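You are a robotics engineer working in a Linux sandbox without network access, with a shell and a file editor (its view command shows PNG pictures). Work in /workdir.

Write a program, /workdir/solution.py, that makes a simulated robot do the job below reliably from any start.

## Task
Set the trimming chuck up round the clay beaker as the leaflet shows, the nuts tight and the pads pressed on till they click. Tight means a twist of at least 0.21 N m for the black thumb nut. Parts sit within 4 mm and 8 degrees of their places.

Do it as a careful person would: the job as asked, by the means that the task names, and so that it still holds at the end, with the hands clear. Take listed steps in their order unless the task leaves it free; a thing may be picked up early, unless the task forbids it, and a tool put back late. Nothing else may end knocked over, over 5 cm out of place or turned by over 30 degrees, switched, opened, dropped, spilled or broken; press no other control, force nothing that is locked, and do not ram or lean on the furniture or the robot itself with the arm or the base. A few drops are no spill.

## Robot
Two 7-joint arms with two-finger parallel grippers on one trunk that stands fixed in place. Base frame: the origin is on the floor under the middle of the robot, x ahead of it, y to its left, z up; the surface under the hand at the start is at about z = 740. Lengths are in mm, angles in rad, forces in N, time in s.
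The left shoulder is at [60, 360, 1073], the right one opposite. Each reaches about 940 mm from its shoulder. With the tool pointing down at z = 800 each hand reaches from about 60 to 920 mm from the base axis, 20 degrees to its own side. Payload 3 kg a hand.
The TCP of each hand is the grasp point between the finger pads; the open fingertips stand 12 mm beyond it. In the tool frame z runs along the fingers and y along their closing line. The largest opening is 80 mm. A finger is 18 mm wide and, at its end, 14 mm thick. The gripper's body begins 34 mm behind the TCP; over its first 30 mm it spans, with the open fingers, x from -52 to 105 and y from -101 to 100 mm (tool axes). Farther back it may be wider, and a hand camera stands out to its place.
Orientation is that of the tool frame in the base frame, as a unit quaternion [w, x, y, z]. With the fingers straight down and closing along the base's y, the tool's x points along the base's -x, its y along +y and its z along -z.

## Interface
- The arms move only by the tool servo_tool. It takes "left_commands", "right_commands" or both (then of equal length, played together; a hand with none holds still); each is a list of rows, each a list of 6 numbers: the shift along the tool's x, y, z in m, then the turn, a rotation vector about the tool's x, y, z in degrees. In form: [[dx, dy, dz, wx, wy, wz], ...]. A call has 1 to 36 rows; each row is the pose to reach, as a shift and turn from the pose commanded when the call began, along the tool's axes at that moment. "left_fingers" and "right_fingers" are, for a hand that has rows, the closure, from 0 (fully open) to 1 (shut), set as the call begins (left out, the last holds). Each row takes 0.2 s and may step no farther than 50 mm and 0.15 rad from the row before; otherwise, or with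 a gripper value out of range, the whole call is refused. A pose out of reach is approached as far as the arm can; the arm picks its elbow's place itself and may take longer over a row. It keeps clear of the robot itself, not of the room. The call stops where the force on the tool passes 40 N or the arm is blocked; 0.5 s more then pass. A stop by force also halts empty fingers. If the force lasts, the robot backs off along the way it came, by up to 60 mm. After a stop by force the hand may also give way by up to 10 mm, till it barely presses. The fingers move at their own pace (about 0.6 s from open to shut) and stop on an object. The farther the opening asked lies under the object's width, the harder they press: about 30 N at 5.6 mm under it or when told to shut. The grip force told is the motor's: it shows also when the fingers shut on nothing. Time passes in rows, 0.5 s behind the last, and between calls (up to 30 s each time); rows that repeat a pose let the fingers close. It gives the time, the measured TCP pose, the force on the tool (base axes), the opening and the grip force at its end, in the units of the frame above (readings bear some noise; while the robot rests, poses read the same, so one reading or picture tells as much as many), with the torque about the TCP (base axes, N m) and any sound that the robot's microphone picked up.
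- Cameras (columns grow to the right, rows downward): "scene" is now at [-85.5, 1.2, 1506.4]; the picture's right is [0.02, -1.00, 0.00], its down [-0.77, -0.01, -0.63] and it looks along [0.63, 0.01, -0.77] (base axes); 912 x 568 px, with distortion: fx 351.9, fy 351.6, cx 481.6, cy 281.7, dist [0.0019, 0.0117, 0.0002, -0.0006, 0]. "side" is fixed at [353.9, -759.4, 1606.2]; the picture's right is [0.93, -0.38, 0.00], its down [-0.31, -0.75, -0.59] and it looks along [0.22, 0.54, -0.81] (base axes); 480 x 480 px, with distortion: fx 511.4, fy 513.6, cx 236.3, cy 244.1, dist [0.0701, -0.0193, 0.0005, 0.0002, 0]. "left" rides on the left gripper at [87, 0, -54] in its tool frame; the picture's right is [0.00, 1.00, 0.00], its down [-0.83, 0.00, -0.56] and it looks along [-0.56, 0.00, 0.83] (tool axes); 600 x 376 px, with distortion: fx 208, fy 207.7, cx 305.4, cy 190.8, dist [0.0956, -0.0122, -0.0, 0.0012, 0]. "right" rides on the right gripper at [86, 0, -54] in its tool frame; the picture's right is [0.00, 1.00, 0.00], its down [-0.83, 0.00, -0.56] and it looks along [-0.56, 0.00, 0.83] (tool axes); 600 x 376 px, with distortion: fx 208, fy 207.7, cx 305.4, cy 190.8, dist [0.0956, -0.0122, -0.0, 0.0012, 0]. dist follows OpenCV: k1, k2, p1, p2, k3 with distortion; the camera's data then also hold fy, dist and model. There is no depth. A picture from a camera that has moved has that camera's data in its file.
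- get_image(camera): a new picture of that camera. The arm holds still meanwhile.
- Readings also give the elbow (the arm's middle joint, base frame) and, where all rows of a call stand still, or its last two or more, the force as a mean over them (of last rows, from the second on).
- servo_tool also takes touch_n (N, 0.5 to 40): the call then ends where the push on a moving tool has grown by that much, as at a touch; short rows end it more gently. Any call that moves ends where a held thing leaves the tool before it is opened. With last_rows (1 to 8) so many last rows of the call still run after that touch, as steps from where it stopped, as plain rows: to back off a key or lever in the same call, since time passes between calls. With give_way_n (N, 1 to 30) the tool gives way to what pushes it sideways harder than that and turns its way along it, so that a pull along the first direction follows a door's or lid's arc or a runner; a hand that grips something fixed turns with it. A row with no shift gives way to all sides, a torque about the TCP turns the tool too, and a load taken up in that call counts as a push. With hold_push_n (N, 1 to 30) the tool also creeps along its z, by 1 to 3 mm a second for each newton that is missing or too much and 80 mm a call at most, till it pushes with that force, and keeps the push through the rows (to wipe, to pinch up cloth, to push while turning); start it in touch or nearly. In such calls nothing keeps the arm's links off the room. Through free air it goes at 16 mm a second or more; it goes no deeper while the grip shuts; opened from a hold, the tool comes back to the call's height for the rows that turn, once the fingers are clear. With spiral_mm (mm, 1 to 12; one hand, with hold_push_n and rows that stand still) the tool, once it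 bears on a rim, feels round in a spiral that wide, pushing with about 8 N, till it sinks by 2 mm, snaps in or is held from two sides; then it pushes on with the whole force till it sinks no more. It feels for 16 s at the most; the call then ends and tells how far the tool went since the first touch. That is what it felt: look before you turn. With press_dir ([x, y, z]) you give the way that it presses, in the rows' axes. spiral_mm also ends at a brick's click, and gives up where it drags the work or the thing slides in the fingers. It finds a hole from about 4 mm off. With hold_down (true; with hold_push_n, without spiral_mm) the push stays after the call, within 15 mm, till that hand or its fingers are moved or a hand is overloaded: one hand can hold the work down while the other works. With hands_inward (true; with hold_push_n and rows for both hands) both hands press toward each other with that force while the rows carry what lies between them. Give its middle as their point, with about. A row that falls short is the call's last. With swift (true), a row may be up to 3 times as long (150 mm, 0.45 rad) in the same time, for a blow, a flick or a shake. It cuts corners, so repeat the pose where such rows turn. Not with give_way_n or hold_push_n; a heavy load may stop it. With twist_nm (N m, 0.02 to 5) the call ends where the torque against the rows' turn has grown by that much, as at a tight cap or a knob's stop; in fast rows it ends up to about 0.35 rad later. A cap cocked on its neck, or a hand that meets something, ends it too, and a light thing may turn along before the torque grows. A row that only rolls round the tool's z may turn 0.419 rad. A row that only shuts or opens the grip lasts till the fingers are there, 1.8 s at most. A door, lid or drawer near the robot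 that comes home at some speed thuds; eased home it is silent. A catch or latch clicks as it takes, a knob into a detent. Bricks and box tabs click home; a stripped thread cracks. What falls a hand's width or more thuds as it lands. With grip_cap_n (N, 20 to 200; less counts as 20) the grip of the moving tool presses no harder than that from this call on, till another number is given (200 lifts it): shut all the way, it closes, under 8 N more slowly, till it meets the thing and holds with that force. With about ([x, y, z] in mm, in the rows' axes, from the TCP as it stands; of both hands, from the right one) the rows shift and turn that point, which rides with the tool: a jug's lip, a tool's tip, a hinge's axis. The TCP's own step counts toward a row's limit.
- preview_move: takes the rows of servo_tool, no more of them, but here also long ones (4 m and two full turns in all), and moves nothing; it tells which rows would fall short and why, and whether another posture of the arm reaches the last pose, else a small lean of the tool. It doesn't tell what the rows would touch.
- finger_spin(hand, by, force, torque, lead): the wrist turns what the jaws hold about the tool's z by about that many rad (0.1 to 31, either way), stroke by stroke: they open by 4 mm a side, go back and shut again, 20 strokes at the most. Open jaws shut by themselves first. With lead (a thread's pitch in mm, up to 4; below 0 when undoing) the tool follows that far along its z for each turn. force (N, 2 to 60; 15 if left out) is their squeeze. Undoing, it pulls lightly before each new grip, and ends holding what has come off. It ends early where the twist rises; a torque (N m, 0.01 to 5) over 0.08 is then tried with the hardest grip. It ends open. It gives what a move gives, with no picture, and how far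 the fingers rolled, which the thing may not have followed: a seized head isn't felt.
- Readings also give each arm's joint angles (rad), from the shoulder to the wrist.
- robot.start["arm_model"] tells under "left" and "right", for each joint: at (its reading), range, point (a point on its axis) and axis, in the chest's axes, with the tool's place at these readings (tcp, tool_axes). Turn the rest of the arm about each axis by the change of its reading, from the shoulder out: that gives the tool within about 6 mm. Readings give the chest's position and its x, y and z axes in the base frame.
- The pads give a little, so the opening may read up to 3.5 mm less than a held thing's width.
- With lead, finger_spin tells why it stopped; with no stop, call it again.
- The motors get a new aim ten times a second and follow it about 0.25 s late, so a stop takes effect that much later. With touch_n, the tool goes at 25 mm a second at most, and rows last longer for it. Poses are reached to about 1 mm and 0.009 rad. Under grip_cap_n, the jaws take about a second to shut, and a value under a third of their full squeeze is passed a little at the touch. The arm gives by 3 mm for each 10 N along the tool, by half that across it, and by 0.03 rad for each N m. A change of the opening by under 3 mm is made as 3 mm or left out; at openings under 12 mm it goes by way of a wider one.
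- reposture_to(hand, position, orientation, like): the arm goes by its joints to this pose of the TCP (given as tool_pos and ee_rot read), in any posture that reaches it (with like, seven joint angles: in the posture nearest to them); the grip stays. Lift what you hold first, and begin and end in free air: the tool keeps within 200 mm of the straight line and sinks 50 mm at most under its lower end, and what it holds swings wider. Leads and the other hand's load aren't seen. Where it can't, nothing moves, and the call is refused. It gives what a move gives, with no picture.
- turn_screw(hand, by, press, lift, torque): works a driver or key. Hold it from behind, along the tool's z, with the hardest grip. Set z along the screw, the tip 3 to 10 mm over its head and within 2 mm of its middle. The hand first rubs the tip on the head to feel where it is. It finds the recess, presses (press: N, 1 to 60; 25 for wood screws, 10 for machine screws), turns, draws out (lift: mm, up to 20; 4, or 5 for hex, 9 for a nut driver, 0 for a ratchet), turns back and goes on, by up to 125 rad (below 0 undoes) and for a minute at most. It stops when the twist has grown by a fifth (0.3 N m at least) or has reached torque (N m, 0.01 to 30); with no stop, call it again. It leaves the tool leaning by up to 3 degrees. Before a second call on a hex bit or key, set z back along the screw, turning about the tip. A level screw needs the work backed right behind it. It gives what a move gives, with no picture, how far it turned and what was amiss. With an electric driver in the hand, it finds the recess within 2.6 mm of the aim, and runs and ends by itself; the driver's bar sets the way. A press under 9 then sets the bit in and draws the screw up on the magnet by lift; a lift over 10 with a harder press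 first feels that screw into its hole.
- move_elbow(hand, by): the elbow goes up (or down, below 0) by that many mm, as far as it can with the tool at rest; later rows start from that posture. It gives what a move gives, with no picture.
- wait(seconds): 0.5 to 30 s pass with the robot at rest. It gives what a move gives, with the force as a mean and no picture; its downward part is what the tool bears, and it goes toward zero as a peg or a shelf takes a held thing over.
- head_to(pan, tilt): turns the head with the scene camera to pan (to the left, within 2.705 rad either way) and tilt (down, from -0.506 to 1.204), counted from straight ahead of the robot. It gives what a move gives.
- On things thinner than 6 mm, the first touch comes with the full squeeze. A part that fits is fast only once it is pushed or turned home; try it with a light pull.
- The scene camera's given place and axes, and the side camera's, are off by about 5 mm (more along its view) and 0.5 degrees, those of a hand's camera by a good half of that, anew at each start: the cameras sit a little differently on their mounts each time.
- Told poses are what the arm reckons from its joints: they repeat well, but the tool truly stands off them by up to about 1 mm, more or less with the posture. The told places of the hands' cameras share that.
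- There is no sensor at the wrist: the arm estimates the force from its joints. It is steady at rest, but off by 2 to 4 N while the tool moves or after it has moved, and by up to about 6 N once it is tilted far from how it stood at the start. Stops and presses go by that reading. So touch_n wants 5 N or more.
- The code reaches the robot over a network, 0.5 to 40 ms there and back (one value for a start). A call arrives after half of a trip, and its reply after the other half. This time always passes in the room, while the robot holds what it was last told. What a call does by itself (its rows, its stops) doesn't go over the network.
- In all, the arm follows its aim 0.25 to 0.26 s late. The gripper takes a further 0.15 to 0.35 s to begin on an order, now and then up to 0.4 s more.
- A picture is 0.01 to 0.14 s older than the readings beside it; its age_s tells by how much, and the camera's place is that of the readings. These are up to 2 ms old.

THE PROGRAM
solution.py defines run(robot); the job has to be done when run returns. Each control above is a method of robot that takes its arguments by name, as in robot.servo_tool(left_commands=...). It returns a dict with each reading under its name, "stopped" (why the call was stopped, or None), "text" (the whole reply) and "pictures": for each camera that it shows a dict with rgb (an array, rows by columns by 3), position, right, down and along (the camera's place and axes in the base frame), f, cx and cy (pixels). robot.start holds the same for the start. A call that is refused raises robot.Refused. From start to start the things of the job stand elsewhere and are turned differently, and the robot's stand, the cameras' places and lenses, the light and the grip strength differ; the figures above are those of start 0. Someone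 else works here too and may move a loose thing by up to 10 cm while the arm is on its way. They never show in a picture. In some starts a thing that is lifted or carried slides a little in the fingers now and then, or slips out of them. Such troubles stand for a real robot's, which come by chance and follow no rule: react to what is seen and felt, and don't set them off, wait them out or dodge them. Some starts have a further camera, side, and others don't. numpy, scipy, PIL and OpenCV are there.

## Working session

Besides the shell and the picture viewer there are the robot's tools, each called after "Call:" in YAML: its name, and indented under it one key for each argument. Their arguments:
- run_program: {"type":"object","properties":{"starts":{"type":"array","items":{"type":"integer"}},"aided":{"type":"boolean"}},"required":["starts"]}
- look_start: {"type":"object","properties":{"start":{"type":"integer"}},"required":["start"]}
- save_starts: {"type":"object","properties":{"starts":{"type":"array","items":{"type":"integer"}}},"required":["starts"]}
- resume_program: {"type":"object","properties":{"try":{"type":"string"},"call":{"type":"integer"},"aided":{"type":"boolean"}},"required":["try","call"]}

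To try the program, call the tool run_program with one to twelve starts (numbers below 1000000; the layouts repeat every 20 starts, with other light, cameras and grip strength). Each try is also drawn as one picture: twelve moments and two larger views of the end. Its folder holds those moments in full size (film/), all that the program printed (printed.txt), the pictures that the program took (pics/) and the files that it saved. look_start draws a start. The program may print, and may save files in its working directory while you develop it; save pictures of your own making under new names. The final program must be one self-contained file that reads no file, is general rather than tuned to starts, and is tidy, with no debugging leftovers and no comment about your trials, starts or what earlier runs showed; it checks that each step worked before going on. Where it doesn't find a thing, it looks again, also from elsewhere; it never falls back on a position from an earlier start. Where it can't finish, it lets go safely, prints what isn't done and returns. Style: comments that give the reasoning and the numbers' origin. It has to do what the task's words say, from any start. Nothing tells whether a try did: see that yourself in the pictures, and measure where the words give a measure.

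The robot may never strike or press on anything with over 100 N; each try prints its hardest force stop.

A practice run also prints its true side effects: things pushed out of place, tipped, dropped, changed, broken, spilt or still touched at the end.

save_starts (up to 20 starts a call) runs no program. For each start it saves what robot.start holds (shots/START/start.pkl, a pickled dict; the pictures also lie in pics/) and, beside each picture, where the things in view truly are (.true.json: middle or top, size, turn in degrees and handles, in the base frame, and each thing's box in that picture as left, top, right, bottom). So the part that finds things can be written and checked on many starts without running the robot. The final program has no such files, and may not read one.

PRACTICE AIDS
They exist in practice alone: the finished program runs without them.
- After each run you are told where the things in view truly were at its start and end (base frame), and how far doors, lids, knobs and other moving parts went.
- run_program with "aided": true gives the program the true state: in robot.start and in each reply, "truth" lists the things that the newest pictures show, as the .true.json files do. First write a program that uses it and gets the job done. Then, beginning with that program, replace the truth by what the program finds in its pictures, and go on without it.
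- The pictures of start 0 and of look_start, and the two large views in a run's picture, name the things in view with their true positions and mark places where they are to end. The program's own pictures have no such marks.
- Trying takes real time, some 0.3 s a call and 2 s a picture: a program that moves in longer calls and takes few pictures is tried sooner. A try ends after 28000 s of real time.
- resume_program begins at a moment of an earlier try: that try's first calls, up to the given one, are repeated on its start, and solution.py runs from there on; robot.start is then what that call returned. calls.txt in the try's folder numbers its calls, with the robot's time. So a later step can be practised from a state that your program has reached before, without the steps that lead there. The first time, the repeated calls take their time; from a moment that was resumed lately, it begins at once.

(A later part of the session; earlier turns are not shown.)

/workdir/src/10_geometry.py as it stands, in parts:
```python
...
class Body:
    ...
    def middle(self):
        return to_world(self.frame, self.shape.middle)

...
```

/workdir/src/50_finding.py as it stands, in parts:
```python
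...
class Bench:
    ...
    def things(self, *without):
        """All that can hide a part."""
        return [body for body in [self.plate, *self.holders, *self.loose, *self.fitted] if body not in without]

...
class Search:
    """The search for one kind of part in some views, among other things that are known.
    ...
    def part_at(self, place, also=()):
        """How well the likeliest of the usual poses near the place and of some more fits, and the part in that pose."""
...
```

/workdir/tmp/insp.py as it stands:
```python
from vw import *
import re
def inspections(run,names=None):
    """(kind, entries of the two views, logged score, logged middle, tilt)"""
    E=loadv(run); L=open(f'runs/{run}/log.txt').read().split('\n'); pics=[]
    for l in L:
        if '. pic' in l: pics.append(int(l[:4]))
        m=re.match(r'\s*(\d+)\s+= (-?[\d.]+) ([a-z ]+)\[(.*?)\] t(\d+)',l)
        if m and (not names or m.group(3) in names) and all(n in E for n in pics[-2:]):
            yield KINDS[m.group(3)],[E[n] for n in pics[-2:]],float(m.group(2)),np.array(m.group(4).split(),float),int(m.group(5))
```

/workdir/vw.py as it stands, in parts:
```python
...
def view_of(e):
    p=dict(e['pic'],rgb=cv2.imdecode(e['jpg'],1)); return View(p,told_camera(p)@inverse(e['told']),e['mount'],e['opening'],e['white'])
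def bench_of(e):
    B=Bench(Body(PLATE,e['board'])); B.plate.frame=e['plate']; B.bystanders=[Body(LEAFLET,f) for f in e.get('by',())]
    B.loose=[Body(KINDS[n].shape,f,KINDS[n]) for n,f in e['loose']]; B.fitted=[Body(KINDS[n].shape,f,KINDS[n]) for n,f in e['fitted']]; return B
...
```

```bash
cd /workdir && cat src/60_planning.py; cat build.py; sleep 240; cat tmp/o_lost32.txt tmp/o_lt32.txt tmp/o_re31.txt
```

```text
# ----------------------------------------------------------------------------
# Choosing grips. Everything on the bench stands on it, so a hand that is clear in some pose
# can also come straight down to that pose: only the end poses need checking.
# ----------------------------------------------------------------------------

# The arm takes the part with the tool at `pick` and the fingers opened so wide, and brings it to `frame`.
Plan = collections.namedtuple('Plan', 'cost arm part pick opening frame')
RELEASE = 8  # the fingers open this much wider than a part to let it go
UPRIGHT = np.eye(3)


def on_side(part):
    """The rotation of a round part that lies, or of a jaw that stands on end."""
    return turn(Y, 105 if part.kind is CONE else 90)


def finger_tip_depth(pitch):
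    """How far the pads' lowest corner (12 mm ahead of the TCP, 9 mm aside) lies under the TCP."""
    return 12 * np.cos(np.radians(pitch)) + 9 * abs(np.sin(np.radians(pitch)))


def reach_cost(arm, tool, obstacles):
    """What speaks against this tool pose for the arm and the hand's body; infinite if it can't be."""
    joints = arm.posture(tool)
    # A hand that leans far may reach a pose, and yet not the one over it from which it has to come.
    if joints is None or angle(tool[:3, 2], -Z) > 35 and arm.posture(shifted(tool, 90 * Z)) is None:
        return np.inf
    _, points, axes = arm.chain(joints)
    # The wrist and the forearm lie within 60 mm of these points.
    wrist = np.vstack([points[4] + np.outer((-50, 0, 50), axes[5]), steps(points[4], points[3], 80)])
    room = min(clearance(wrist, obstacles, 75) - 60, clearance(to_world(tool, HAND_SKIN), obstacles))
    slack = np.minimum(joints - arm.model['range'][:, 0], arm.model['range'][:, 1] - joints).min()
    straight = ramp(-joints[3], -1.2, -0.85) + ramp(-joints[5], -0.4, -0.18)
    cost = 2 * straight + abs(joints[2]) + abs(joints[4]) / 3 + 2 * ramp(-slack, -0.5, -0.15)
    across = ramp(-arm.sign * tool[1, 3], 0, 400)  # toward the other arm, which waits on its own side
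    return np.inf if room < 4 else cost + 2 * across + 2 * ramp(-room, -12, -4)


def finger_room(tool, opening, obstacles):
    return clearance(to_world(tool, finger_skin(round(opening))), obstacles)


def width_of(part, tool):
    """Its length if the fingers close along its axis, else its width."""
    return part.shape.high[2] if abs(part.axis @ tool[:3, 1]) > 0.7 else part.kind.width


def grips(bench, part, pitches, skews=(np.eye(4),), by_faces=False):
    """Ways to hold the part, in groups that differ only in the side from which the hand comes."""
    kind, frame, tilt = part.kind, part.frame, angle(part.axis, Z)
    if kind is JAW:
        centres, sides = [(x, 0, kind.grips[0]) for x in (0, 15, -15, 28, -28)], (0, 180)
        by_faces = abs(frame[2, 1]) > 0.7  # from its narrow side it is stood on end, and can then be laid flat
    else:
        # The sides include those from which a lying part can be held, or one that stands close by the rack.
        frame = pose(frame[:3, 3], swing(Z, part.axis) @ turn(Z, 90 + heading(part.axis if tilt > 5 else bench.board[:3, 0])))
        centres, sides = [(0, 0, height) for height in kind.grips], (0, 180) if by_faces else range(0, 360, 15)
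    if by_faces:
        frame = frame @ pose(kind.shape.middle, turn(X, -90 * np.sign(frame[2, 1]))) @ pose((kind.width / 2 - kind.band[1]) * Z)
    choices = [((pitch / 17) ** 2 + 0.6 * rank, centre, pitch) for rank, centre in enumerate(centres) for pitch in pitches]
    for cost, centre, pitch in sorted(choices):
        group = []
        for side, skew in itertools.product(sides, skews):
            tool = frame @ pose(centre + (finger_tip_depth(pitch) - 12) * Z, attitude(side, pitch)) @ skew
            lean = angle(tool[:3, 2], -Z)
            if lean > 62 or abs(tool[2, 1]) > 0.45:
                continue
            tips = to_world(tool, finger_skin(round(width_of(part, tool) + 10)))
            tool[2, 3] += max(0, 1.2 - np.min(tips[:, 2] - np.minimum(bench.ground(tips), part.middle[2] + 6)))
            line = to_local(tool, to_world(frame, np.linspace(*[(*centre[:2], end) for end in kind.band], 50)))
            held = np.mean((np.abs(line[:, 0]) < 9) & (line[:, 2] > -7) & (line[:, 2] < 12)) * np.ptp(kind.band)
            if held > min(4.5, 0.55 * np.ptp(kind.band)):
                group.append((lean / 40 + 2 * (1 - min(held / min(10, np.ptp(kind.band)), 1)), tool))
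        yield cost, group


def best_picks(bench, arm, part, group, least_room=1.0):
    """The two cheapest tool poses of the group that the arm can take, as (cost, tool, opening)."""
    obstacles, near = bench.obstacles(), bench.things(part) + bench.bystanders + bench.furniture[1:]
    if part.kind is WASHER:
        near = [body for body in near if body.shape is not PEG or np.linalg.norm(body.middle - part.middle) > 20]
    picks = []
    for cost, tool in group:
        x, y, z = to_local(tool, part.skin).T
        span = np.max(2 * np.abs(y), where=(np.abs(x) < 11) & (z < 12), initial=width_of(part, tool))  # more if askew
        rooms = [(finger_room(tool, span + spare, near), spare) for spare in (12, 6)]
        # The pads may land up to a millimetre off, on a neighbour as on the part itself.
        room, spare = max(rooms, key=lambda pair: min(pair[0], pair[1] / 2))
        if room > least_room:
            cost += 2 * ramp(-min(room, spare / 2), -5, -1) + reach_cost(arm, tool, obstacles) + 2 * bench.misses_with(tool)
            picks.append((cost, tool, min(span + spare, FULL_OPENING)))
    return sorted([pick for pick in picks if pick[0] < np.inf], key=lambda pick: pick[0])[:2]


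def placing_cost(bench, arm, part, pick, frame, fall):
    """What speaks against bringing the part to this pose. It may be let go up to `fall` above it."""
    tool, obstacles = frame @ inverse(part.frame) @ pick, bench.obstacles(part)
    for height in np.arange(1, fall + 1.1, 2):
        room = finger_room(shifted(tool, height * Z), width_of(part, pick) + RELEASE, obstacles)
        if room > 1:
            twist = abs(arm.bearing(tool)[0] - arm.bearing(pick)[0])
            return height / 3 + ramp(-room, -4, -1) + twist / 200 + reach_cost(arm, tool, obstacles)
    return np.inf


def turned_frames(frame, step):
    return [frame @ pose(rotation=turn(Z, yaw)) for yaw in range(0, 360, step)]


def plan_fitting(bench, arms, part, frame):
    """The best plan that takes the part straight to its place, or None."""
    kind, best = part.kind, None
    steepest, fall = {POST: 50, PAD: 45, NUT: 40}.get(kind, 30), 0 if kind in (PAD, NUT) else 6
    frames = [frame] if kind is JAW else turned_frames(frame, 15)
    for base, group in grips(bench, part, range(-steepest, steepest + 1, 5)):
        if best and base + 1.5 > best.cost:
            break
        for arm in arms:
            for cost, pick, opening in best_picks(bench, arm, part, group):
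                for end in frames if not best or base + cost < best.cost else ():
                    total = base + cost + placing_cost(bench, arm, part, pick, end, fall)
                    if total < (best.cost if best else np.inf):
                        best = Plan(total, arm, part, pick, opening, end)
    return best


def plan_either_way(bench, arms, part, frame):
    """The same, where either end of a lying part may become its top."""
    plan = plan_fitting(bench, arms, part, frame)
    if plan is None and part.either_way and angle(part.axis, Z) > 55:
        part.frame = reversed_pose(part, X).frame
        plan = plan_fitting(bench, arms, part, frame)
    return plan


def free_spots(bench, part, shunned):
    """A few level places with room round them, away from the shunned things; roomy ones in easy reach first."""
    def room(spot):
        to_plate = np.linalg.norm((spot - bench.plate.middle)[:2]) - 120 if spot[2] < BOARD_TOP + 1 else np.inf
        return min(clearance(spot[None] + 8 * Z, bench.things(part, bench.plate), 90), to_plate)

    def ranked(spots):
        spots = [spot for spot in spots if room(spot) > max(part.shape.radius + 14, 32)
                 and clearance(spot[None], shunned, 130) >= 130 and not bench.misses_at(spot, 70)]
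        return sorted(spots, key=lambda spot: np.hypot(spot[0] - 520, spot[1] / 2)
                      + np.linalg.norm(spot - part.middle) / 4 - 2 * room(spot))

    spots = ranked(to_world(bench.board, (x, y, 0)) for x in range(-145, 110, 40) for y in range(-320, 321, 40))[:6]
    if part.kind in (CONE, WASHER, NUT, PAD, SPINNER) and not shunned:  # at the plate's rim the hand can lean far
        spots += ranked(to_world(bench.plate.frame @ station, (-95, 0, SEAT)) for station in STATIONS)
    return spots


def hand_up(part, pick, rotation):
    """The part's rotation, with a round part spun about its axis till the hand that holds it so is uppermost."""
    reach = (pick[:3, 2] - pick[:3, 0] / 100) @ part.frame[:3, :3]  # along the axis, the camera's side decides
    return rotation if part.kind is JAW else rotation @ turn(Z, heading(-rotation[2]) - heading(reach))


def plans_to_lay_down(bench, arm, part, pick, opening, rotation, spots):
    """Plans that put the part, held so, on one of the spots with this rotation, and turned as suits the arm."""
    rotation = hand_up(part, pick, rotation)
    # The fingertips may reach under a part on its side. It then drops the last bit, and can't roll off between them.
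    tips, skin = (to_local(part.frame, points) @ rotation[2] for points in (to_world(pick, finger_skin(30)), part.skin))
    fall = np.clip(skin.min() - tips.min() + 0.5, 0, 12 if abs(rotation[2, 2]) < 0.5 else 0)
    for spot in spots:
        frames = [shifted(bench.rested(part.kind, spot, turn(Z, yaw) @ rotation).frame, fall * Z) for yaw in range(0, 360, 30)]
        costs = [placing_cost(bench, arm, part, pick, frame, 0) for frame in frames]
        yield from (Plan(costs[i], arm, part, pick, opening, frames[i]) for i in np.argsort(costs)[:4] if costs[i] < 5)


def plans_to_shift(bench, arms, part, rotation, shunned=(), least_room=1.0, **manner):
    """Plans that take the part up and put it on a free spot with this rotation."""
    spots = free_spots(bench, part, shunned)
    picks = [(base + cost, arm, pick, opening) for base, group in grips(bench, part, range(-140, 141, 10), **manner)
             for arm in arms for cost, pick, opening in best_picks(bench, arm, part, group, least_room)]

    def ease(pick):
        """The turn of the part is best shared evenly between the leans at both ends."""
        cost, _, tool, _ = pick
        reaches = tool[:3, 2], hand_up(part, tool, rotation) @ part.frame[:3, :3].T @ tool[:3, 2]
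        return sum(angle(reach, -Z) ** 2 for reach in reaches) / 17 ** 2 + cost / 2

    for _, arm, pick, opening in sorted(picks, key=ease)[:8]:
        yield from plans_to_lay_down(bench, arm, part, pick, opening, rotation, spots)


def plans_to_stand(bench, arms, part, shunned=()):
    """The same for standing it up. If the hand can't lean that far, a squat part rocks the last bit by itself."""
    for tilt in (0, 12, 24) if part.kind in (CONE, NUT, SPINNER) else (0, 12) if part.kind is PAD else (0,):
        yield from plans_to_shift(bench, arms, part, turn(Y, tilt), shunned)


def outcome(bench, plan):
    """The part as it comes to rest where the plan lets it go."""
    kind, rotation = plan.part.kind, plan.frame[:3, :3]
    rocking = swing(rotation[:, 2], Z) if angle(rotation[:, 2], Z) < 30 else np.eye(3)
    return bench.rested(kind, to_world(plan.frame, kind.shape.middle), rocking @ rotation)


def plans_to_prepare(bench, arms, parts, frame):
    """Plans for parts that can't go straight to their place: they get a better pose, or more room."""
    def leads_on(plan, onward):
        before, plan.part.frame = plan.part.frame, outcome(bench, plan).frame
        found = onward(plan.part)
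        plan.part.frame = before
        return found

    def fits(part):
        return plan_either_way(bench, arms, part, frame) is not None

    def fits_or_stands(part):
        return fits(part) or any(plans_to_stand(bench, arms, part))

    for part in parts:
        plans = plans_to_shift(bench, arms, part, on_side(part)) if part.kind is POST else plans_to_stand(bench, arms, part)
        yield from (plan for plan in itertools.islice(plans, 8) if leads_on(plan, fits))
    for part in parts:
        neighbours = sorted((body for body in bench.loose if body is not part and body.kind not in (POST, WASHER)),
                            key=lambda body: np.linalg.norm(body.middle - part.middle) - body.shape.radius)
        for other in neighbours:
            if part.distance(other.middle[None])[0] < min(55 + 1.5 * other.shape.radius, 125):
                yield from plans_to_stand(bench, arms, other, shunned=[part])
    for part in parts:
        if angle(part.axis, Z) > 50:
            yield from plans_to_stand(bench, arms, part) if part.kind is not POST else ()
            plans = itertools.islice(plans_to_shift(bench, arms, part, on_side(part)), 12)
            yield from (plan for plan in plans if leads_on(plan, fits_or_stands))
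    # Last, to bring a part into the open as it is, the fingers may take it by its ends, sit askew or brush a neighbour.
    aside = [pose(shift * X) for shift in (7, -7)] + [pose(rotation=turn(X, roll)) for roll in (15, -15)]
    askew = [pose(rotation=turn(Z, yaw)) for yaw in (20, -20, 40, -40)]
    for manner, part in itertools.product(({}, {'skews': aside}, {'skews': askew}, {'least_room': -1.5}), parts):
        for by_faces in [False] * bool(manner) + [True] * (part.kind in (POST, PAD, SPINNER)):
            yield from plans_to_shift(bench, arms, part, part.frame[:3, :3], by_faces=by_faces, **manner)


def nut_grip(foot, yaw, pitch):
    """The pads, 19 mm long, cover the nut's rim both where its thread begins and where it ends."""
    return pose(foot + (NUT.grips[0] + 3 + finger_tip_depth(pitch) - 12) * Z, attitude(yaw, pitch))


def plan_strokes(bench, arms, nut, foot):
    """An arm, a pitch, and the yaws from and to which it can turn the nut about its stud; or None."""
    obstacles, best = bench.obstacles(nut), (-np.inf, None)
    for pitch, arm in itertools.product(sorted(range(-30, 31, 5), key=abs), arms):
        if best[0] > 140 - 2 * abs(pitch) and pitch:
            break
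        yaws = arm.easy_yaw(foot) + np.arange(160, -161, -10)  # clockwise is toward lower yaws
        costs = np.array([reach_cost(arm, nut_grip(foot, yaw, pitch), obstacles) for yaw in yaws])
        for first, last in itertools.combinations(range(len(yaws)), 2):
            worth = 10 * (last - first) - 2 * abs(pitch) - 15 * costs[first:last + 1].max() - abs(first + last - 32) / 9
            if 4 <= last - first <= 16 and worth > best[0]:
                best = worth, (arm, pitch, yaws[first], yaws[last])
    return best[1]


def plan_push(bench, arms, point):
    """An arm, and the tool pose in which its shut fingertips stand on the point."""
    choices = []
    for arm, yaw, pitch in itertools.product(arms, range(0, 360, 30), (0, 10, -10)):
        tool = pose(point, attitude(yaw, pitch)) @ pose(-12 * Z)
        way = np.linalg.norm(arm.tool[:3, 3] - point) / 200 + abs(arm.bearing(tool)[0] - arm.bearing(arm.tool)[0]) / 200
        choices.append((reach_cost(arm, tool, bench.obstacles()) + abs(pitch) / 3 + way, arm, tool))
    return min(choices, key=lambda choice: choice[0])[1:]


def plan_looks(bench, arms, part):
    """Two arms and tool poses from which the part is seen closely, plainly and from different sides, if in reach."""
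    others, obstacles = bench.things(part), bench.obstacles()
    points = part.skin[::7]
    choices = []
    for arm, yaw, ahead in itertools.product(arms, range(0, 360, 30), (0, 50, 100, -40)):
        for height in (40, 65, 90, 120):
            tool = pose(part.middle + (height + part.shape.radius) * Z, attitude(yaw)) @ pose(ahead * X)
            eye = to_world(tool, arm.mount[:3, 3])
            cost = np.linalg.norm(eye - part.middle) / 40 + angle(part.middle - eye, tool[:3, :3] @ arm.mount[:3, 2]) / 15
            choices.append((cost + abs(arm.bearing(tool)[0] - arm.easy_yaw(tool[:3, 3])) / 100, arm, tool, eye))

    @functools.cache
    def hindrance(index):
        _, arm, tool, eye = choices[index]
        if clearance(to_world(tool, arm.skin(FULL_OPENING)), obstacles) < 15:
            return np.inf
        return reach_cost(arm, tool, obstacles) + 8 * hidden(eye, points, others).mean() + 4 * bench.misses_with(tool)

    def cheapest(extra):
        best = np.inf, None
        for cost, index in sorted((choice[0] + extra(choice), index) for index, choice in enumerate(choices)):
            if cost < best[0]:
                best = min(best, (cost + hindrance(index), index), key=lambda pair: pair[0])
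        return None if best[1] is None else choices[best[1]]

    if not (first := cheapest(lambda choice: 0)):
        return ()
    side = (first[3] - part.middle) * (1, 1, 0)
    second = cheapest(lambda choice: abs(angle((choice[3] - part.middle) * (1, 1, 0), side) - 90) / 12
                      + 3 * (choice[1] is not first[1]))
    return first[1:3], second[1:3]
import glob,sys
src=''.join(open(f).read() for f in sorted(glob.glob('/workdir/src/*.py')))
for f in sys.argv[1:]: src+='\n\n'+open(f).read()
open('/workdir/solution.py','w').write(src); compile(src,'solution.py','exec'); print(len(src.splitlines()),'lines')
032_start160 318 jaw 1 (array([ 69., 209.,   9.]), 0, -132.0)
032_start160 1008 post 1 (array([  89., -300.,   35.]), 0, -90.0)
032_start160 1088 pad 1 None
032_start161 969 post 1 (array([  90., -190.,   35.]), 0, -84.0)
032_start161 1077 post 1 (array([ -6., -24.,  49.]), 71, -85.0)
032_start163 431 washer 1 (array([-125.,  -40.,    2.]), 0, -93.0)
032_start163 517 thumb nut 1 (array([37.,  9., 56.]), 0, -2.0)
032_start163 1042 post 1 (array([  -4., -152.,    5.]), 90, 76.0)
032_start163 1181 pad 1 None
032_start163 1375 post 1 (array([-136.,  187.,    5.]), 90, 28.0)
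032_start165 399 washer 1 (array([  16., -219.,   14.]), 0, -89.0)
032_start165 641 washer 4 (array([-47., -81.,  38.]), 22, -51.0)
032_start165 778 washer 4 (array([-47., -81.,  38.]), 22, -51.0)
032_start166 409 washer 1 (array([ -5., -92.,  32.]), 0, -102.0)
032_start166 884 thumb nut 1 None
032_start166 1443 post 4 (array([-57., 130.,   5.]), 90, -39.0)
032_start166 1443 pad 4 (array([-216.,  130.,   -1.]), 87, -134.0)
032_start166 1674 pad 4 (array([-2096.,  -382.,  -739.]), 0, -169.0)
032_start166 1786 pad 3 (array([-2096.,  -382.,  -739.]), 0, -169.0)
032_start169 380 jaw 1 (array([-33., -53.,  63.]), 39, -128.0)
032_start169 1041 post 3 (array([  82., -279.,   27.]), 90, 168.0)
032_start169 1232 post 4 (array([  82., -279.,   27.]), 90, 168.0)
032_start169 1506 post 4 (array([  82., -279.,   27.]), 90, 168.0)
032_start169 1746 post 4 (array([  82., -279.,   27.]), 90, 168.0)
032_start171 718 thumb nut 1 None
032_start171 798 pad 1 (array([ -54., -213.,   11.]), 90, -74.0)
032_start171 884 thumb nut 1 None
032_start171 1090 post 1 (array([  89., -303.,   35.]), 0, -71.0)
032_start171 1318 pad 1 (array([-96.,   1.,  43.]), 0, -173.0)
032_start172 273 jaw 1 (array([ 42., 130.,   9.]), 0, -6.0)
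032_start172 349 beaker 1 (array([-49., 287.,  44.]), 0, -137.0)
032_start172 391 jaw 1 (array([-39., 150.,   9.]), 0, -158.0)
032_start172 511 jaw 1 (array([-65., 199.,   9.]), 0, -127.0)
032_start172 561 jaw 1 (array([-65., 200.,   9.]), 0, -127.0)
032_start172 775 jaw 1 (array([-65.,  20.,  54.]), 95, -130.0)
032_start172 998 washer 1 (array([  -9., -169.,    2.]), 0, -73.0)
032_start172 1684 post 1 (array([  92., -245.,   35.]), 0, -100.0)
032_start172 1810 pad 1 (array([-150., -129.,   13.]), 0, 66.0)
032_start172 1892 pad 1 None
032_start172 2039 beaker 1 (array([-14., 188.,  29.]), 90, -176.0)
032_start172 2115 spinner 1 (array([-67., 200.,  10.]), 0, -70.0)
032_start177 240 cone 1 (array([-6., 95., 51.]), 7, 170.0)
032_start177 312 jaw 1 (array([-440., -435., -743.]), 180, -113.0)
032_start177 435 jaw 1 (array([-440., -435., -743.]), 180, -113.0)
032_start179 574 thumb nut 1 None
032_start179 771 thumb nut 1 None
032_start179 985 post 1 (array([ 13., -90.,  35.]), 90, 81.0)
032_start87 427 washer 1 (array([   6., -137.,    2.]), 0, -126.0)
032_start87 485 washer 1 (array([-63.,   3.,  32.]), 180, -136.0)
32160 1008 [  89. -300.   35.] 0 ok  true 0.67 d1.2 t0 #4 false 0.33 d52.9 t16 #3 [  81. -249.   48.] 2s | close 0.63 along 0.0 side 1.1 z 0.0 t0
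32161 969 [  90. -190.   35.] 0 BAD true 0.61 d3.1 t1 #57 false 0.67 d110.7 t0 #119 [  88. -301.   35.] 71s | close 0.68 along -0.0 side 0.4 z -0.0 t0
32161 1077 [ -6. -24.  49.] 71 ok  true 0.50 d3.3 t64 #8 false 0.32 d108.1 t3 #20 [ -68. -111.   34.] 87s | close 0.65 along -0.6 side -0.6 z -0.3 t71cat: tmp/o_re31.txt: No such file or directory
```

View /workdir/start0/pics/000_scene.png

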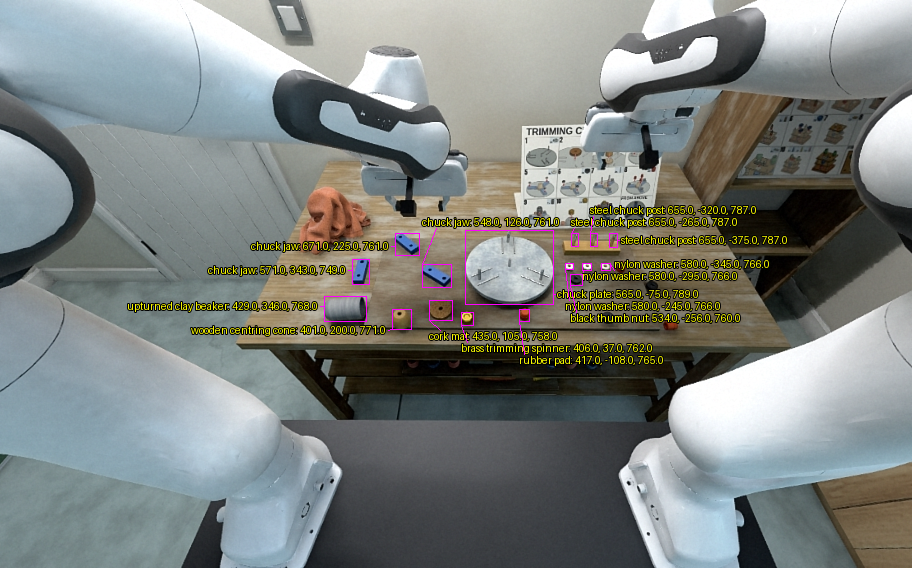

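```bash
cd /workdir && sleep 560; tail -n +4 tmp/o_lt32.txt; cat tmp/o_re31.txt
```

```text
32163 1042 [  -4. -152.    5.] 90 ok  true 0.61 d2.3 t90 #8 false 0.57 d182.1 t1 #40 [-167. -228.   35.] 90s | close 0.56 along 0.1 side 1.2 z -0.2 t90
32163 1375 [-136.  187.    5.] 90 ok  true 0.59 d1.0 t90 #8 false 0.58 d416.4 t2 #46 [-167. -227.   35.] 85s | close 0.59 along -0.1 side 0.1 z -0.1 t90
32166 1443 [-57. 130.   5.] 90 ok  true 0.61 d3.3 t90 #8 false 0.47 d284.1 t15 #57 [-81. 413.  23.] 83s | close 0.55 along 0.0 side -0.2 z -0.1 t90
32169 1041 [  82. -279.   27.] 90 ok  true 0.48 d1.5 t90 #117 false 0.34 d84.5 t4 #41 [  11. -234.   35.] 90s | close 0.51 along 0.7 side 1.2 z -0.2 t90
32169 1232 [  82. -279.   27.] 90 ok  true 0.55 d0.8 t90 #69 false 0.33 d20.6 t90 #76 [  91. -261.   27.] 89s | close 0.66 along -0.2 side 0.8 z -0.2 t90
32169 1506 [  82. -279.   27.] 90 ok  true 0.54 d0.4 t90 #69 false 0.32 d84.1 t3 #39 [  11. -235.   35.] 88s | close 0.51 along 0.2 side -0.6 z -0.2 t90
32169 1746 [  82. -279.   27.] 90 ok  true 0.54 d0.4 t90 #69 false 0.32 d33.2 t28 #3 [  78. -253.   46.] 86s | close 0.62 along -0.4 side 1.0 z -0.2 t90
32171 1090 [  89. -303.   35.] 0 ok  true 0.62 d2.1 t0 #61 false 0.31 d220.6 t3 #23 [ -36. -121.   34.] 86s | close 0.68 along -0.0 side -1.6 z 0.0 t0cat: tmp/o_re31.txt: No such file or directory
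```

```bash
cd /workdir && cat tmp/sub.py; sleep 420; tail -n +12 tmp/o_lt32.txt; cat tmp/o_re31.txt; grep -n "281\|stopped" runs/032_start169/log.txt | head
```

```text
def sub(f,a,b):
    f='/workdir/src/'+f; s=open(f).read(); assert s.count(a)==1,(f,a,s.count(a)); open(f,'w').write(s.replace(a,b))
32172 1684 [  92. -245.   35.] 0 ok  true 0.64 d1.2 t1 #63 false 0.32 d22.5 t61 #10 [ 106. -228.   33.] 45s | close 0.55 along -0.0 side -0.6 z -0.0 t0
32179 985 [ 13. -90.  35.] 90 ok  true 0.47 d10.2 t90 #8 false 0.30 d206.7 t90 #13 [-65. 102.  35.] 82s | close 0.52 along -0.2 side 0.1 z -0.2 t90
_start79 130 post 0.62>0.53 [ 755.4 -115.4  787. ] [ 0.  0. -0.] t0>0 
_start79 136 post 0.66>0.59 [ 755.3 -170.6  787. ] [ 0.  0. -0.] t0>0 
_start93 134 post 0.66>0.59 [ 705.1 -320.7  787. ] [0. 0. 0.] t0>0 
218 inspections 0.5s each, mean change -0.002
285: 228  > take right cork mat at [328.9 183.2 755.5] cost 3.3 lean 18 b 5 open 70.9113182813856 to [515.5  25.4 781.9]
363: 281   . servo l 7 t462 [544.1 417.3 800.5] F [-0.5  1.4 -0.4] Tz-0.15 w50.7 y-104.70 {'touch_n': 15} 
785: 584  . servo l 20 t994 [609.3  26.5 821.9] F [-1.1  0.4 -2.1] Tz-0.06 w28.5 y-107.25 {'twist_nm': 0.3} ['stopped in row 15 (left hand): the torque grew by the amount asked; the commanded pose is now the measured one']
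839: 638  . servo l 20 t1093 [608.9  26.5 821.9] F [-0.3  2.3 -2.3] Tz-0.04 w29.1 y-25.07 {'twist_nm': 0.3} ['stopped in row 5 (left hand): the torque grew by the amount asked; the commanded pose is now the measured one']
874: 673  . servo l 20 t1142 [609.5  26.3 822.1] F [-1.   6.   0.8] Tz0.09 w27.1 y-155.99 {'twist_nm': 0.3} ['stopped in row 20 (left hand): the torque grew by the amount asked; the commanded pose is now the measured one']
977: 759  . servo l 1 t1281 [467.3 107.5 821.1] F [-0.7  0.7 -2.7] Tz-0.12 w38.9 y-156.68 {'left_fingers': 0.51} 
1011: 793  . servo l 20 t1368 [468.  107.4 821.8] F [-0.2  0.5 -1.7] Tz-0.06 w29.1 y-42.56 {'twist_nm': 0.3} ['stopped in row 7 (left hand): the torque grew by the amount asked; the commanded pose is now the measured one']
1046: 828  . servo l 20 t1412 [468.2 107.8 821.1] F [-0.6  1.5 -2. ] Tz0.03 w29.1 y-15.63 {'twist_nm': 0.3} ['stopped in row 3 (left hand): the torque grew by the amount asked; the commanded pose is now the measured one']
1076: 858  . servo l 20 t1445 [468.8 106.1 821.6] F [ 0.7 -0.9 -1.8] Tz-0.13 w27.1 y-67.00 {'twist_nm': 0.3} ['stopped in row 10 (left hand): the torque grew by the amount asked; the commanded pose is now the measured one']
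1227: 992  . servo r 20 t1715 [467.2 -54.1 822.2] F [-0.4  0.7 -0.1] Tz-0.39 w27.1 y49.69 {'twist_nm': 0.3} ['stopped in row 15 (right hand): the torque grew by the amount asked; the commanded pose is now the measured one']
```

```bash
cd /workdir && cat > tmp/postsc.py <<'E'
from insp import *
A=[]
for run in sum((sorted(glob.glob(f'runs/{p}*')) for p in sys.argv[1:]),[]):
    run=run[5:]; o=[]
    for kind,es,sc,mid,t in inspections(run,['post']):
        V=[view_of(e) for e in es]; B=bench_of(es[-1]); part=min((b for b in B.loose if b.kind is kind),key=lambda b:np.linalg.norm(b.middle-mid))
        S=Search(B,kind,V,B.things(part),part.middle[2]); s,b=S.part_at(part.middle,[part]); o.append(f'{sc:.2f}>{s:.2f}'); A.append((sc,s))
    print(run,*o,flush=True)
A=np.array(A); print(np.sort(A[:,0])[:8],np.sort(A[:,1])[:8].round(2))
E
./py tmp/postsc.py 030 031; grep -h "take.*post" -A6 runs/031_start79/log.txt | grep -i "score\|take" | head -12
```

```text
030_start60 0.60>0.54 0.65>0.58 0.64>0.57
030_start61 0.57>0.52 0.57>0.56 0.64>0.64
030_start63 0.51>0.51 0.67>0.62 0.64>0.64
030_start65 0.68>0.68 0.64>0.64 0.63>0.61
030_start66 0.66>0.66 0.65>0.65 0.64>0.64
030_start67 0.65>0.65 0.55>0.55 0.68>0.68
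030_start68 0.60>0.58 0.55>0.55 0.56>0.55
030_start69 0.65>0.62 0.63>0.64 0.59>0.59 0.57>0.57
030_start71 0.63>0.58 0.61>0.57 0.61>0.59
030_start72 0.62>0.60 0.61>0.61 0.53>0.53
030_start73 0.47>0.48 0.62>0.58 0.58>0.58
030_start77 0.57>0.55 0.57>0.55 0.59>0.59
031_start62 0.57>0.57 0.65>0.61 0.62>0.61
031_start64 0.64>0.62 0.66>0.61 0.66>0.62
031_start70 0.58>0.56 0.58>0.58 0.65>0.65
031_start74 0.66>0.66 0.67>0.65 0.67>0.66
031_start75 0.58>0.58 0.67>0.65 0.66>0.66
031_start76 0.60>0.59 0.58>0.58 0.61>0.56
031_start78 0.55>0.55 0.63>0.63 0.60>0.60 0.63>0.62
031_start79 0.62>0.53 0.66>0.59 0.65>0.59
031_start80 0.67>0.67 0.65>0.65 0.66>0.66
031_start87
031_start88 0.62>0.62 0.63>0.63 0.62>0.62 0.60>0.60
031_start93 0.59>0.58 0.66>0.59 0.63>0.59
[0.47 0.51 0.53 0.55 0.55 0.55 0.56 0.57] [0.48 0.51 0.52 0.53 0.53 0.54 0.55 0.55]
 814  > take right post at [ 755.  -225.4  787. ] cost 1.1 lean 5 b 5 open 22.0 to [708.2  74.3 782. ]
 840  > take right post at [ 755.3 -170.6  787. ] cost 1.0 lean 0 b 0 open 22.0 to [644.5 111.3 782.1]
 867  > take right post at [ 755.4 -115.4  787. ] cost 0.5 lean 0 b 0 open 22.0 to [645.1  38.7 781.9]
```

```bash
cd /workdir && cat dbg.py; cat vw.py; cat tmp/insp.py
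```

```text
# ---- development logging (not part of the final program)
import sys as _sys, time as _time, pickle as _pickle
np.set_printoptions(precision=1,suppress=True,linewidth=200)
_LOG=open('log.txt','w'); _N=[0,0]; _ST={'depth':0,'truth':None}
def log(*a): print(f'{_N[0]:4d}'+' '*_ST['depth'],*a,file=_LOG,flush=True)
def _nm(x):
    if isinstance(x,Plan): return f'{x.arm.side} {x.part.kind.name} at {x.part.middle} cost {x.cost:.1f} lean {angle(x.pick[:3,2],-Z):.0f} b {angle((inverse(x.part.frame)@x.pick)[:3,2],-Z):.0f} open {x.opening} to {x.frame[:3,3]}'
    if isinstance(x,Body): return f'{x.kind.name if x.kind else "-"}{x.middle} t{angle(x.axis,Z):.0f}'
    if isinstance(x,Arm): return x.side
    if isinstance(x,Place): return f'{x.kind.name}@{x.frame[:3,3]}'
    if isinstance(x,(float,np.floating)): return f'{x:.2f}'
    if isinstance(x,(View,np.ndarray)): return ''
    return str(x)[:60]
def _wrap(cls,name):
    f=getattr(cls,name)
    def g(self,*a,**k):
        log('>',name,*map(_nm,a)); _ST['depth']+=1; t=_time.process_time()
        try:
            r=f(self,*a,**k)
            if r is not None: log('=',_nm(r),*([_nm(a[0])] if name=='inspect' else []),*_AG[:4]); _AG.clear()
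            return r
        except Exception as e: log('!!',repr(e),*_AG[:6]); _AG.clear(); raise
        finally: _ST['depth']-=1
    setattr(cls,name,g)
for _n in ('take_stock','inspect','calibrate'): _wrap(Lookout,_n)
for _n in ('move_toward','take','put','confirm','tighten','press_pad','fit_pad','set_aside','lay_down'): _wrap(Job,_n)
def _tight(self,nut,place,f=Job.tighten):
    _ST['st']=[]
    try: return f(self,nut,place)
    finally: log('strokes',''.join(_ST['st']),'nut z',nut.frame[2,3].round(1))
Job.tighten=_tight
def _look(self,arm,*more,f=Job.look_at_chuck):
    b=[x.frame.copy() for x in (self.bench.plate,*more) if x.shape]; v=f(self,arm,*more); B=self.bench
    o=B.things()+([arm.held()] if arm.load else [])
    log('chuck',*[f'{x.kind.name if x.kind else "plate"} {strain_of(x.frame,f0,x.shape.middle)} a{agreement(x,[v],[y for y in o if y is not x]):.2f}' for x,f0 in zip(dict.fromkeys(x for x in (B.plate,*more) if x.shape),b)])
    return v
Job.look_at_chuck=_look
def _hold(self,arm,view,missed,f=Job.measure_hold):
    b=arm.load.frame; f(self,arm,view,missed); h=arm.held(); t=''
    if h.kind is PAD: h.shape=Shape(Squashed(*PAD.shape.solids, arm.load.frame[1, :3], min(arm.opening / PAD.width, 1)))
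    if _ST['truth']:
        c=min(_ST['truth'],key=lambda t:np.linalg.norm(h.middle-t.get('centre',(0,0,0)))); t=f"truth {h.middle-c['centre']} tilt {angle(h.axis,Z):.1f}/{c.get('tilt')}" if np.linalg.norm(h.middle-c['centre'])<15 else ''
    log('hold',strain_of(arm.load.frame,b,h.shape.middle),f'a{agreement(h,[view]):.2f}',t)
Job.measure_hold=_hold
def _score(self,body,views,f=Search.score):
    r=f(self,body,views)
    if _sys._getframe(1).f_code.co_name=='take': log('last look',f'{r:.2f}',_nm(body))
    return r
Search.score=_score
_AG=[]
def _agree(*a,f=agreement,**k):
    r=f(*a,**k); n=[_sys._getframe(i).f_code.co_name for i in (1,2)]
    if n[0]=='confirm' or n[0]=='<listcomp>' and n[1]=='confirm' or 'tighten' in n and n[0]=='<lambda>' or n[0]=='calibrate': _AG.append(f'{r:.2f}@{a[0].frame[2,3]:.0f}')
    return r
agreement=_agree
class _Robot:
    def __init__(s,r): s.r=r; s.start=r.start; s.Refused=r.Refused
    def __getattr__(s,name):
        def g(**k):
            _N[0]+=1
            r=getattr(s.r,name)(**k)
            if 'truth' in r: _ST['truth']=r['truth']
            if name=='get_image':
                _N[1]+=1; h=k['camera']; p=r['pictures'][h]
                if h!='scene' and _ST.get('job'):
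                    J=_ST['job']; a=J.arms[h=='right']; B=J.bench
                    if _N[1]%80==0: _ST['pk']=open(f'views{_N[1]}.pkl','wb')
                    _pickle.dump(dict(by=[b.frame for b in B.bystanders if b.shape is LEAFLET],pic={x:y for x,y in p.items() if x!='rgb'},jpg=cv2.imencode('.png',np.asarray(p['rgb']))[1],side=h,mount=a.mount,told=a.told_mount,white=a.white,opening=a.opening,truth=r.get('truth'),
                        load=a.load and (a.load.kind.name,a.load.frame),plate=B.plate.frame,board=B.board,loose=[(b.kind.name,b.frame) for b in B.loose],fitted=[(b.kind.name,b.frame) for b in B.fitted],n=_N[0]),_ST['pk']); _ST['pk'].flush()
                log('. pic',_N[1],h); return r
            h='left' if 'left_commands' in k or k.get('hand')=='left' else 'right'
            ex=[l[:150] for l in r['text'].split('\n') if l.startswith(('heard','stopped')) or 'spiral' in l or 'short' in l or 'touch' in l]
            o={x:(round(y,2) if isinstance(y,float) else y) for x,y in k.items() if not x.endswith('commands') and x!='press_dir'}
            if 'twist_nm' in k: _ST.setdefault('st',[]).append('S' if r['stopped'] else '-')
            if name!='head_to': log('.',name[:5],h[0],len(k.get(h+'_commands',[])),f"t{r['t']:.0f}",np.array(r[h+'_tool_pos']),'F',np.array(r[h+'_force']),f"Tz{r[h+'_torque'][2]:.2f} w{r[h+'_opening']} y{heading(qp(r[h+'_ee_rot'])[:,1])-90:.2f}",o or '',ex or '')
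            return r
        return g
def qp(q): return Rotation.from_quat([*q[1:],q[0]]).as_matrix()
def _init(self,robot,f=Lookout.__init__): f(self,robot); _ST['job']=self; _ST['pk']=open('views.pkl','wb')
Lookout.__init__=_init
def run(robot,f=run):
    t=_time.process_time()
    f(_Robot(robot)); print('calls',_N,'cpu',round(_time.process_time()-t))
def _setup(self,f=Job.set_up_chuck):
    import traceback
    try: f(self)
    except Exception as e:
        if not isinstance(e,(Unfinished,Mishap)): print('CRASH',traceback.format_exc()[-700:])
        raise
Job.set_up_chuck=_setup
from dev import *
KINDS={k.name:k for k in (MAT,CONE,JAW,WASHER,NUT,POST,PAD,BEAKER,SPINNER)}
def loadv(run):
    out={}
    for name in sorted(glob.glob(f'runs/{run}/views*.pkl')):
        f=open(name,'rb')
        while True:
            try: e=pickle.load(f)
            except Exception: break
            out[e['n']]=e
    out=dict(sorted(out.items()))
    return out
def view_of(e):
    p=dict(e['pic'],rgb=cv2.imdecode(e['jpg'],1)); return View(p,told_camera(p)@inverse(e['told']),e['mount'],e['opening'],e['white'])
def bench_of(e):
    B=Bench(Body(PLATE,e['board'])); B.plate.frame=e['plate']; B.bystanders=[Body(LEAFLET,f) for f in e.get('by',())]
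    B.loose=[Body(KINDS[n].shape,f,KINDS[n]) for n,f in e['loose']]; B.fitted=[Body(KINDS[n].shape,f,KINDS[n]) for n,f in e['fitted']]; return B
def held_of(e,v): return Body(KINDS[e['load'][0]].shape,v.tool@e['load'][1],KINDS[e['load'][0]])
def near(B,p): return min(B.loose+B.fitted,key=lambda b:np.linalg.norm(b.middle-p))
def montage(ims,out,cols=4,h=260):
    ims=[cv2.resize(i,(int(i.shape[1]*h/i.shape[0]),h)) for i in ims]; rows=[np.hstack(ims[i:i+cols]) for i in range(0,len(ims),cols)]; w=max(r.shape[1] for r in rows)
    cv2.imwrite(out,np.vstack([np.pad(r,((0,0),(0,w-r.shape[1]),(0,0))) for r in rows]))
def crop(v,b,img=None,pad=25):
    uv=v.project(to_world(b.frame,b.shape.edges()[:,:3])); lo=np.maximum(uv.min(0)-pad,0).astype(int); hi=np.minimum(uv.max(0)+pad,v.size).astype(int)
    im=v.rgb[...,::-1] if img is None else np.repeat((255*img).astype(np.uint8)[...,None],3,2)
    return im[lo[1]:hi[1],lo[0]:hi[0]][::-1,::-1].copy()
from vw import *
import re
def inspections(run,names=None):
    """(kind, entries of the two views, logged score, logged middle, tilt)"""
    E=loadv(run); L=open(f'runs/{run}/log.txt').read().split('\n'); pics=[]
    for l in L:
        if '. pic' in l: pics.append(int(l[:4]))
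        m=re.match(r'\s*(\d+)\s+= (-?[\d.]+) ([a-z ]+)\[(.*?)\] t(\d+)',l)
        if m and (not names or m.group(3) in names) and all(n in E for n in pics[-2:]):
            yield KINDS[m.group(3)],[E[n] for n in pics[-2:]],float(m.group(2)),np.array(m.group(4).split(),float),int(m.group(5))
```

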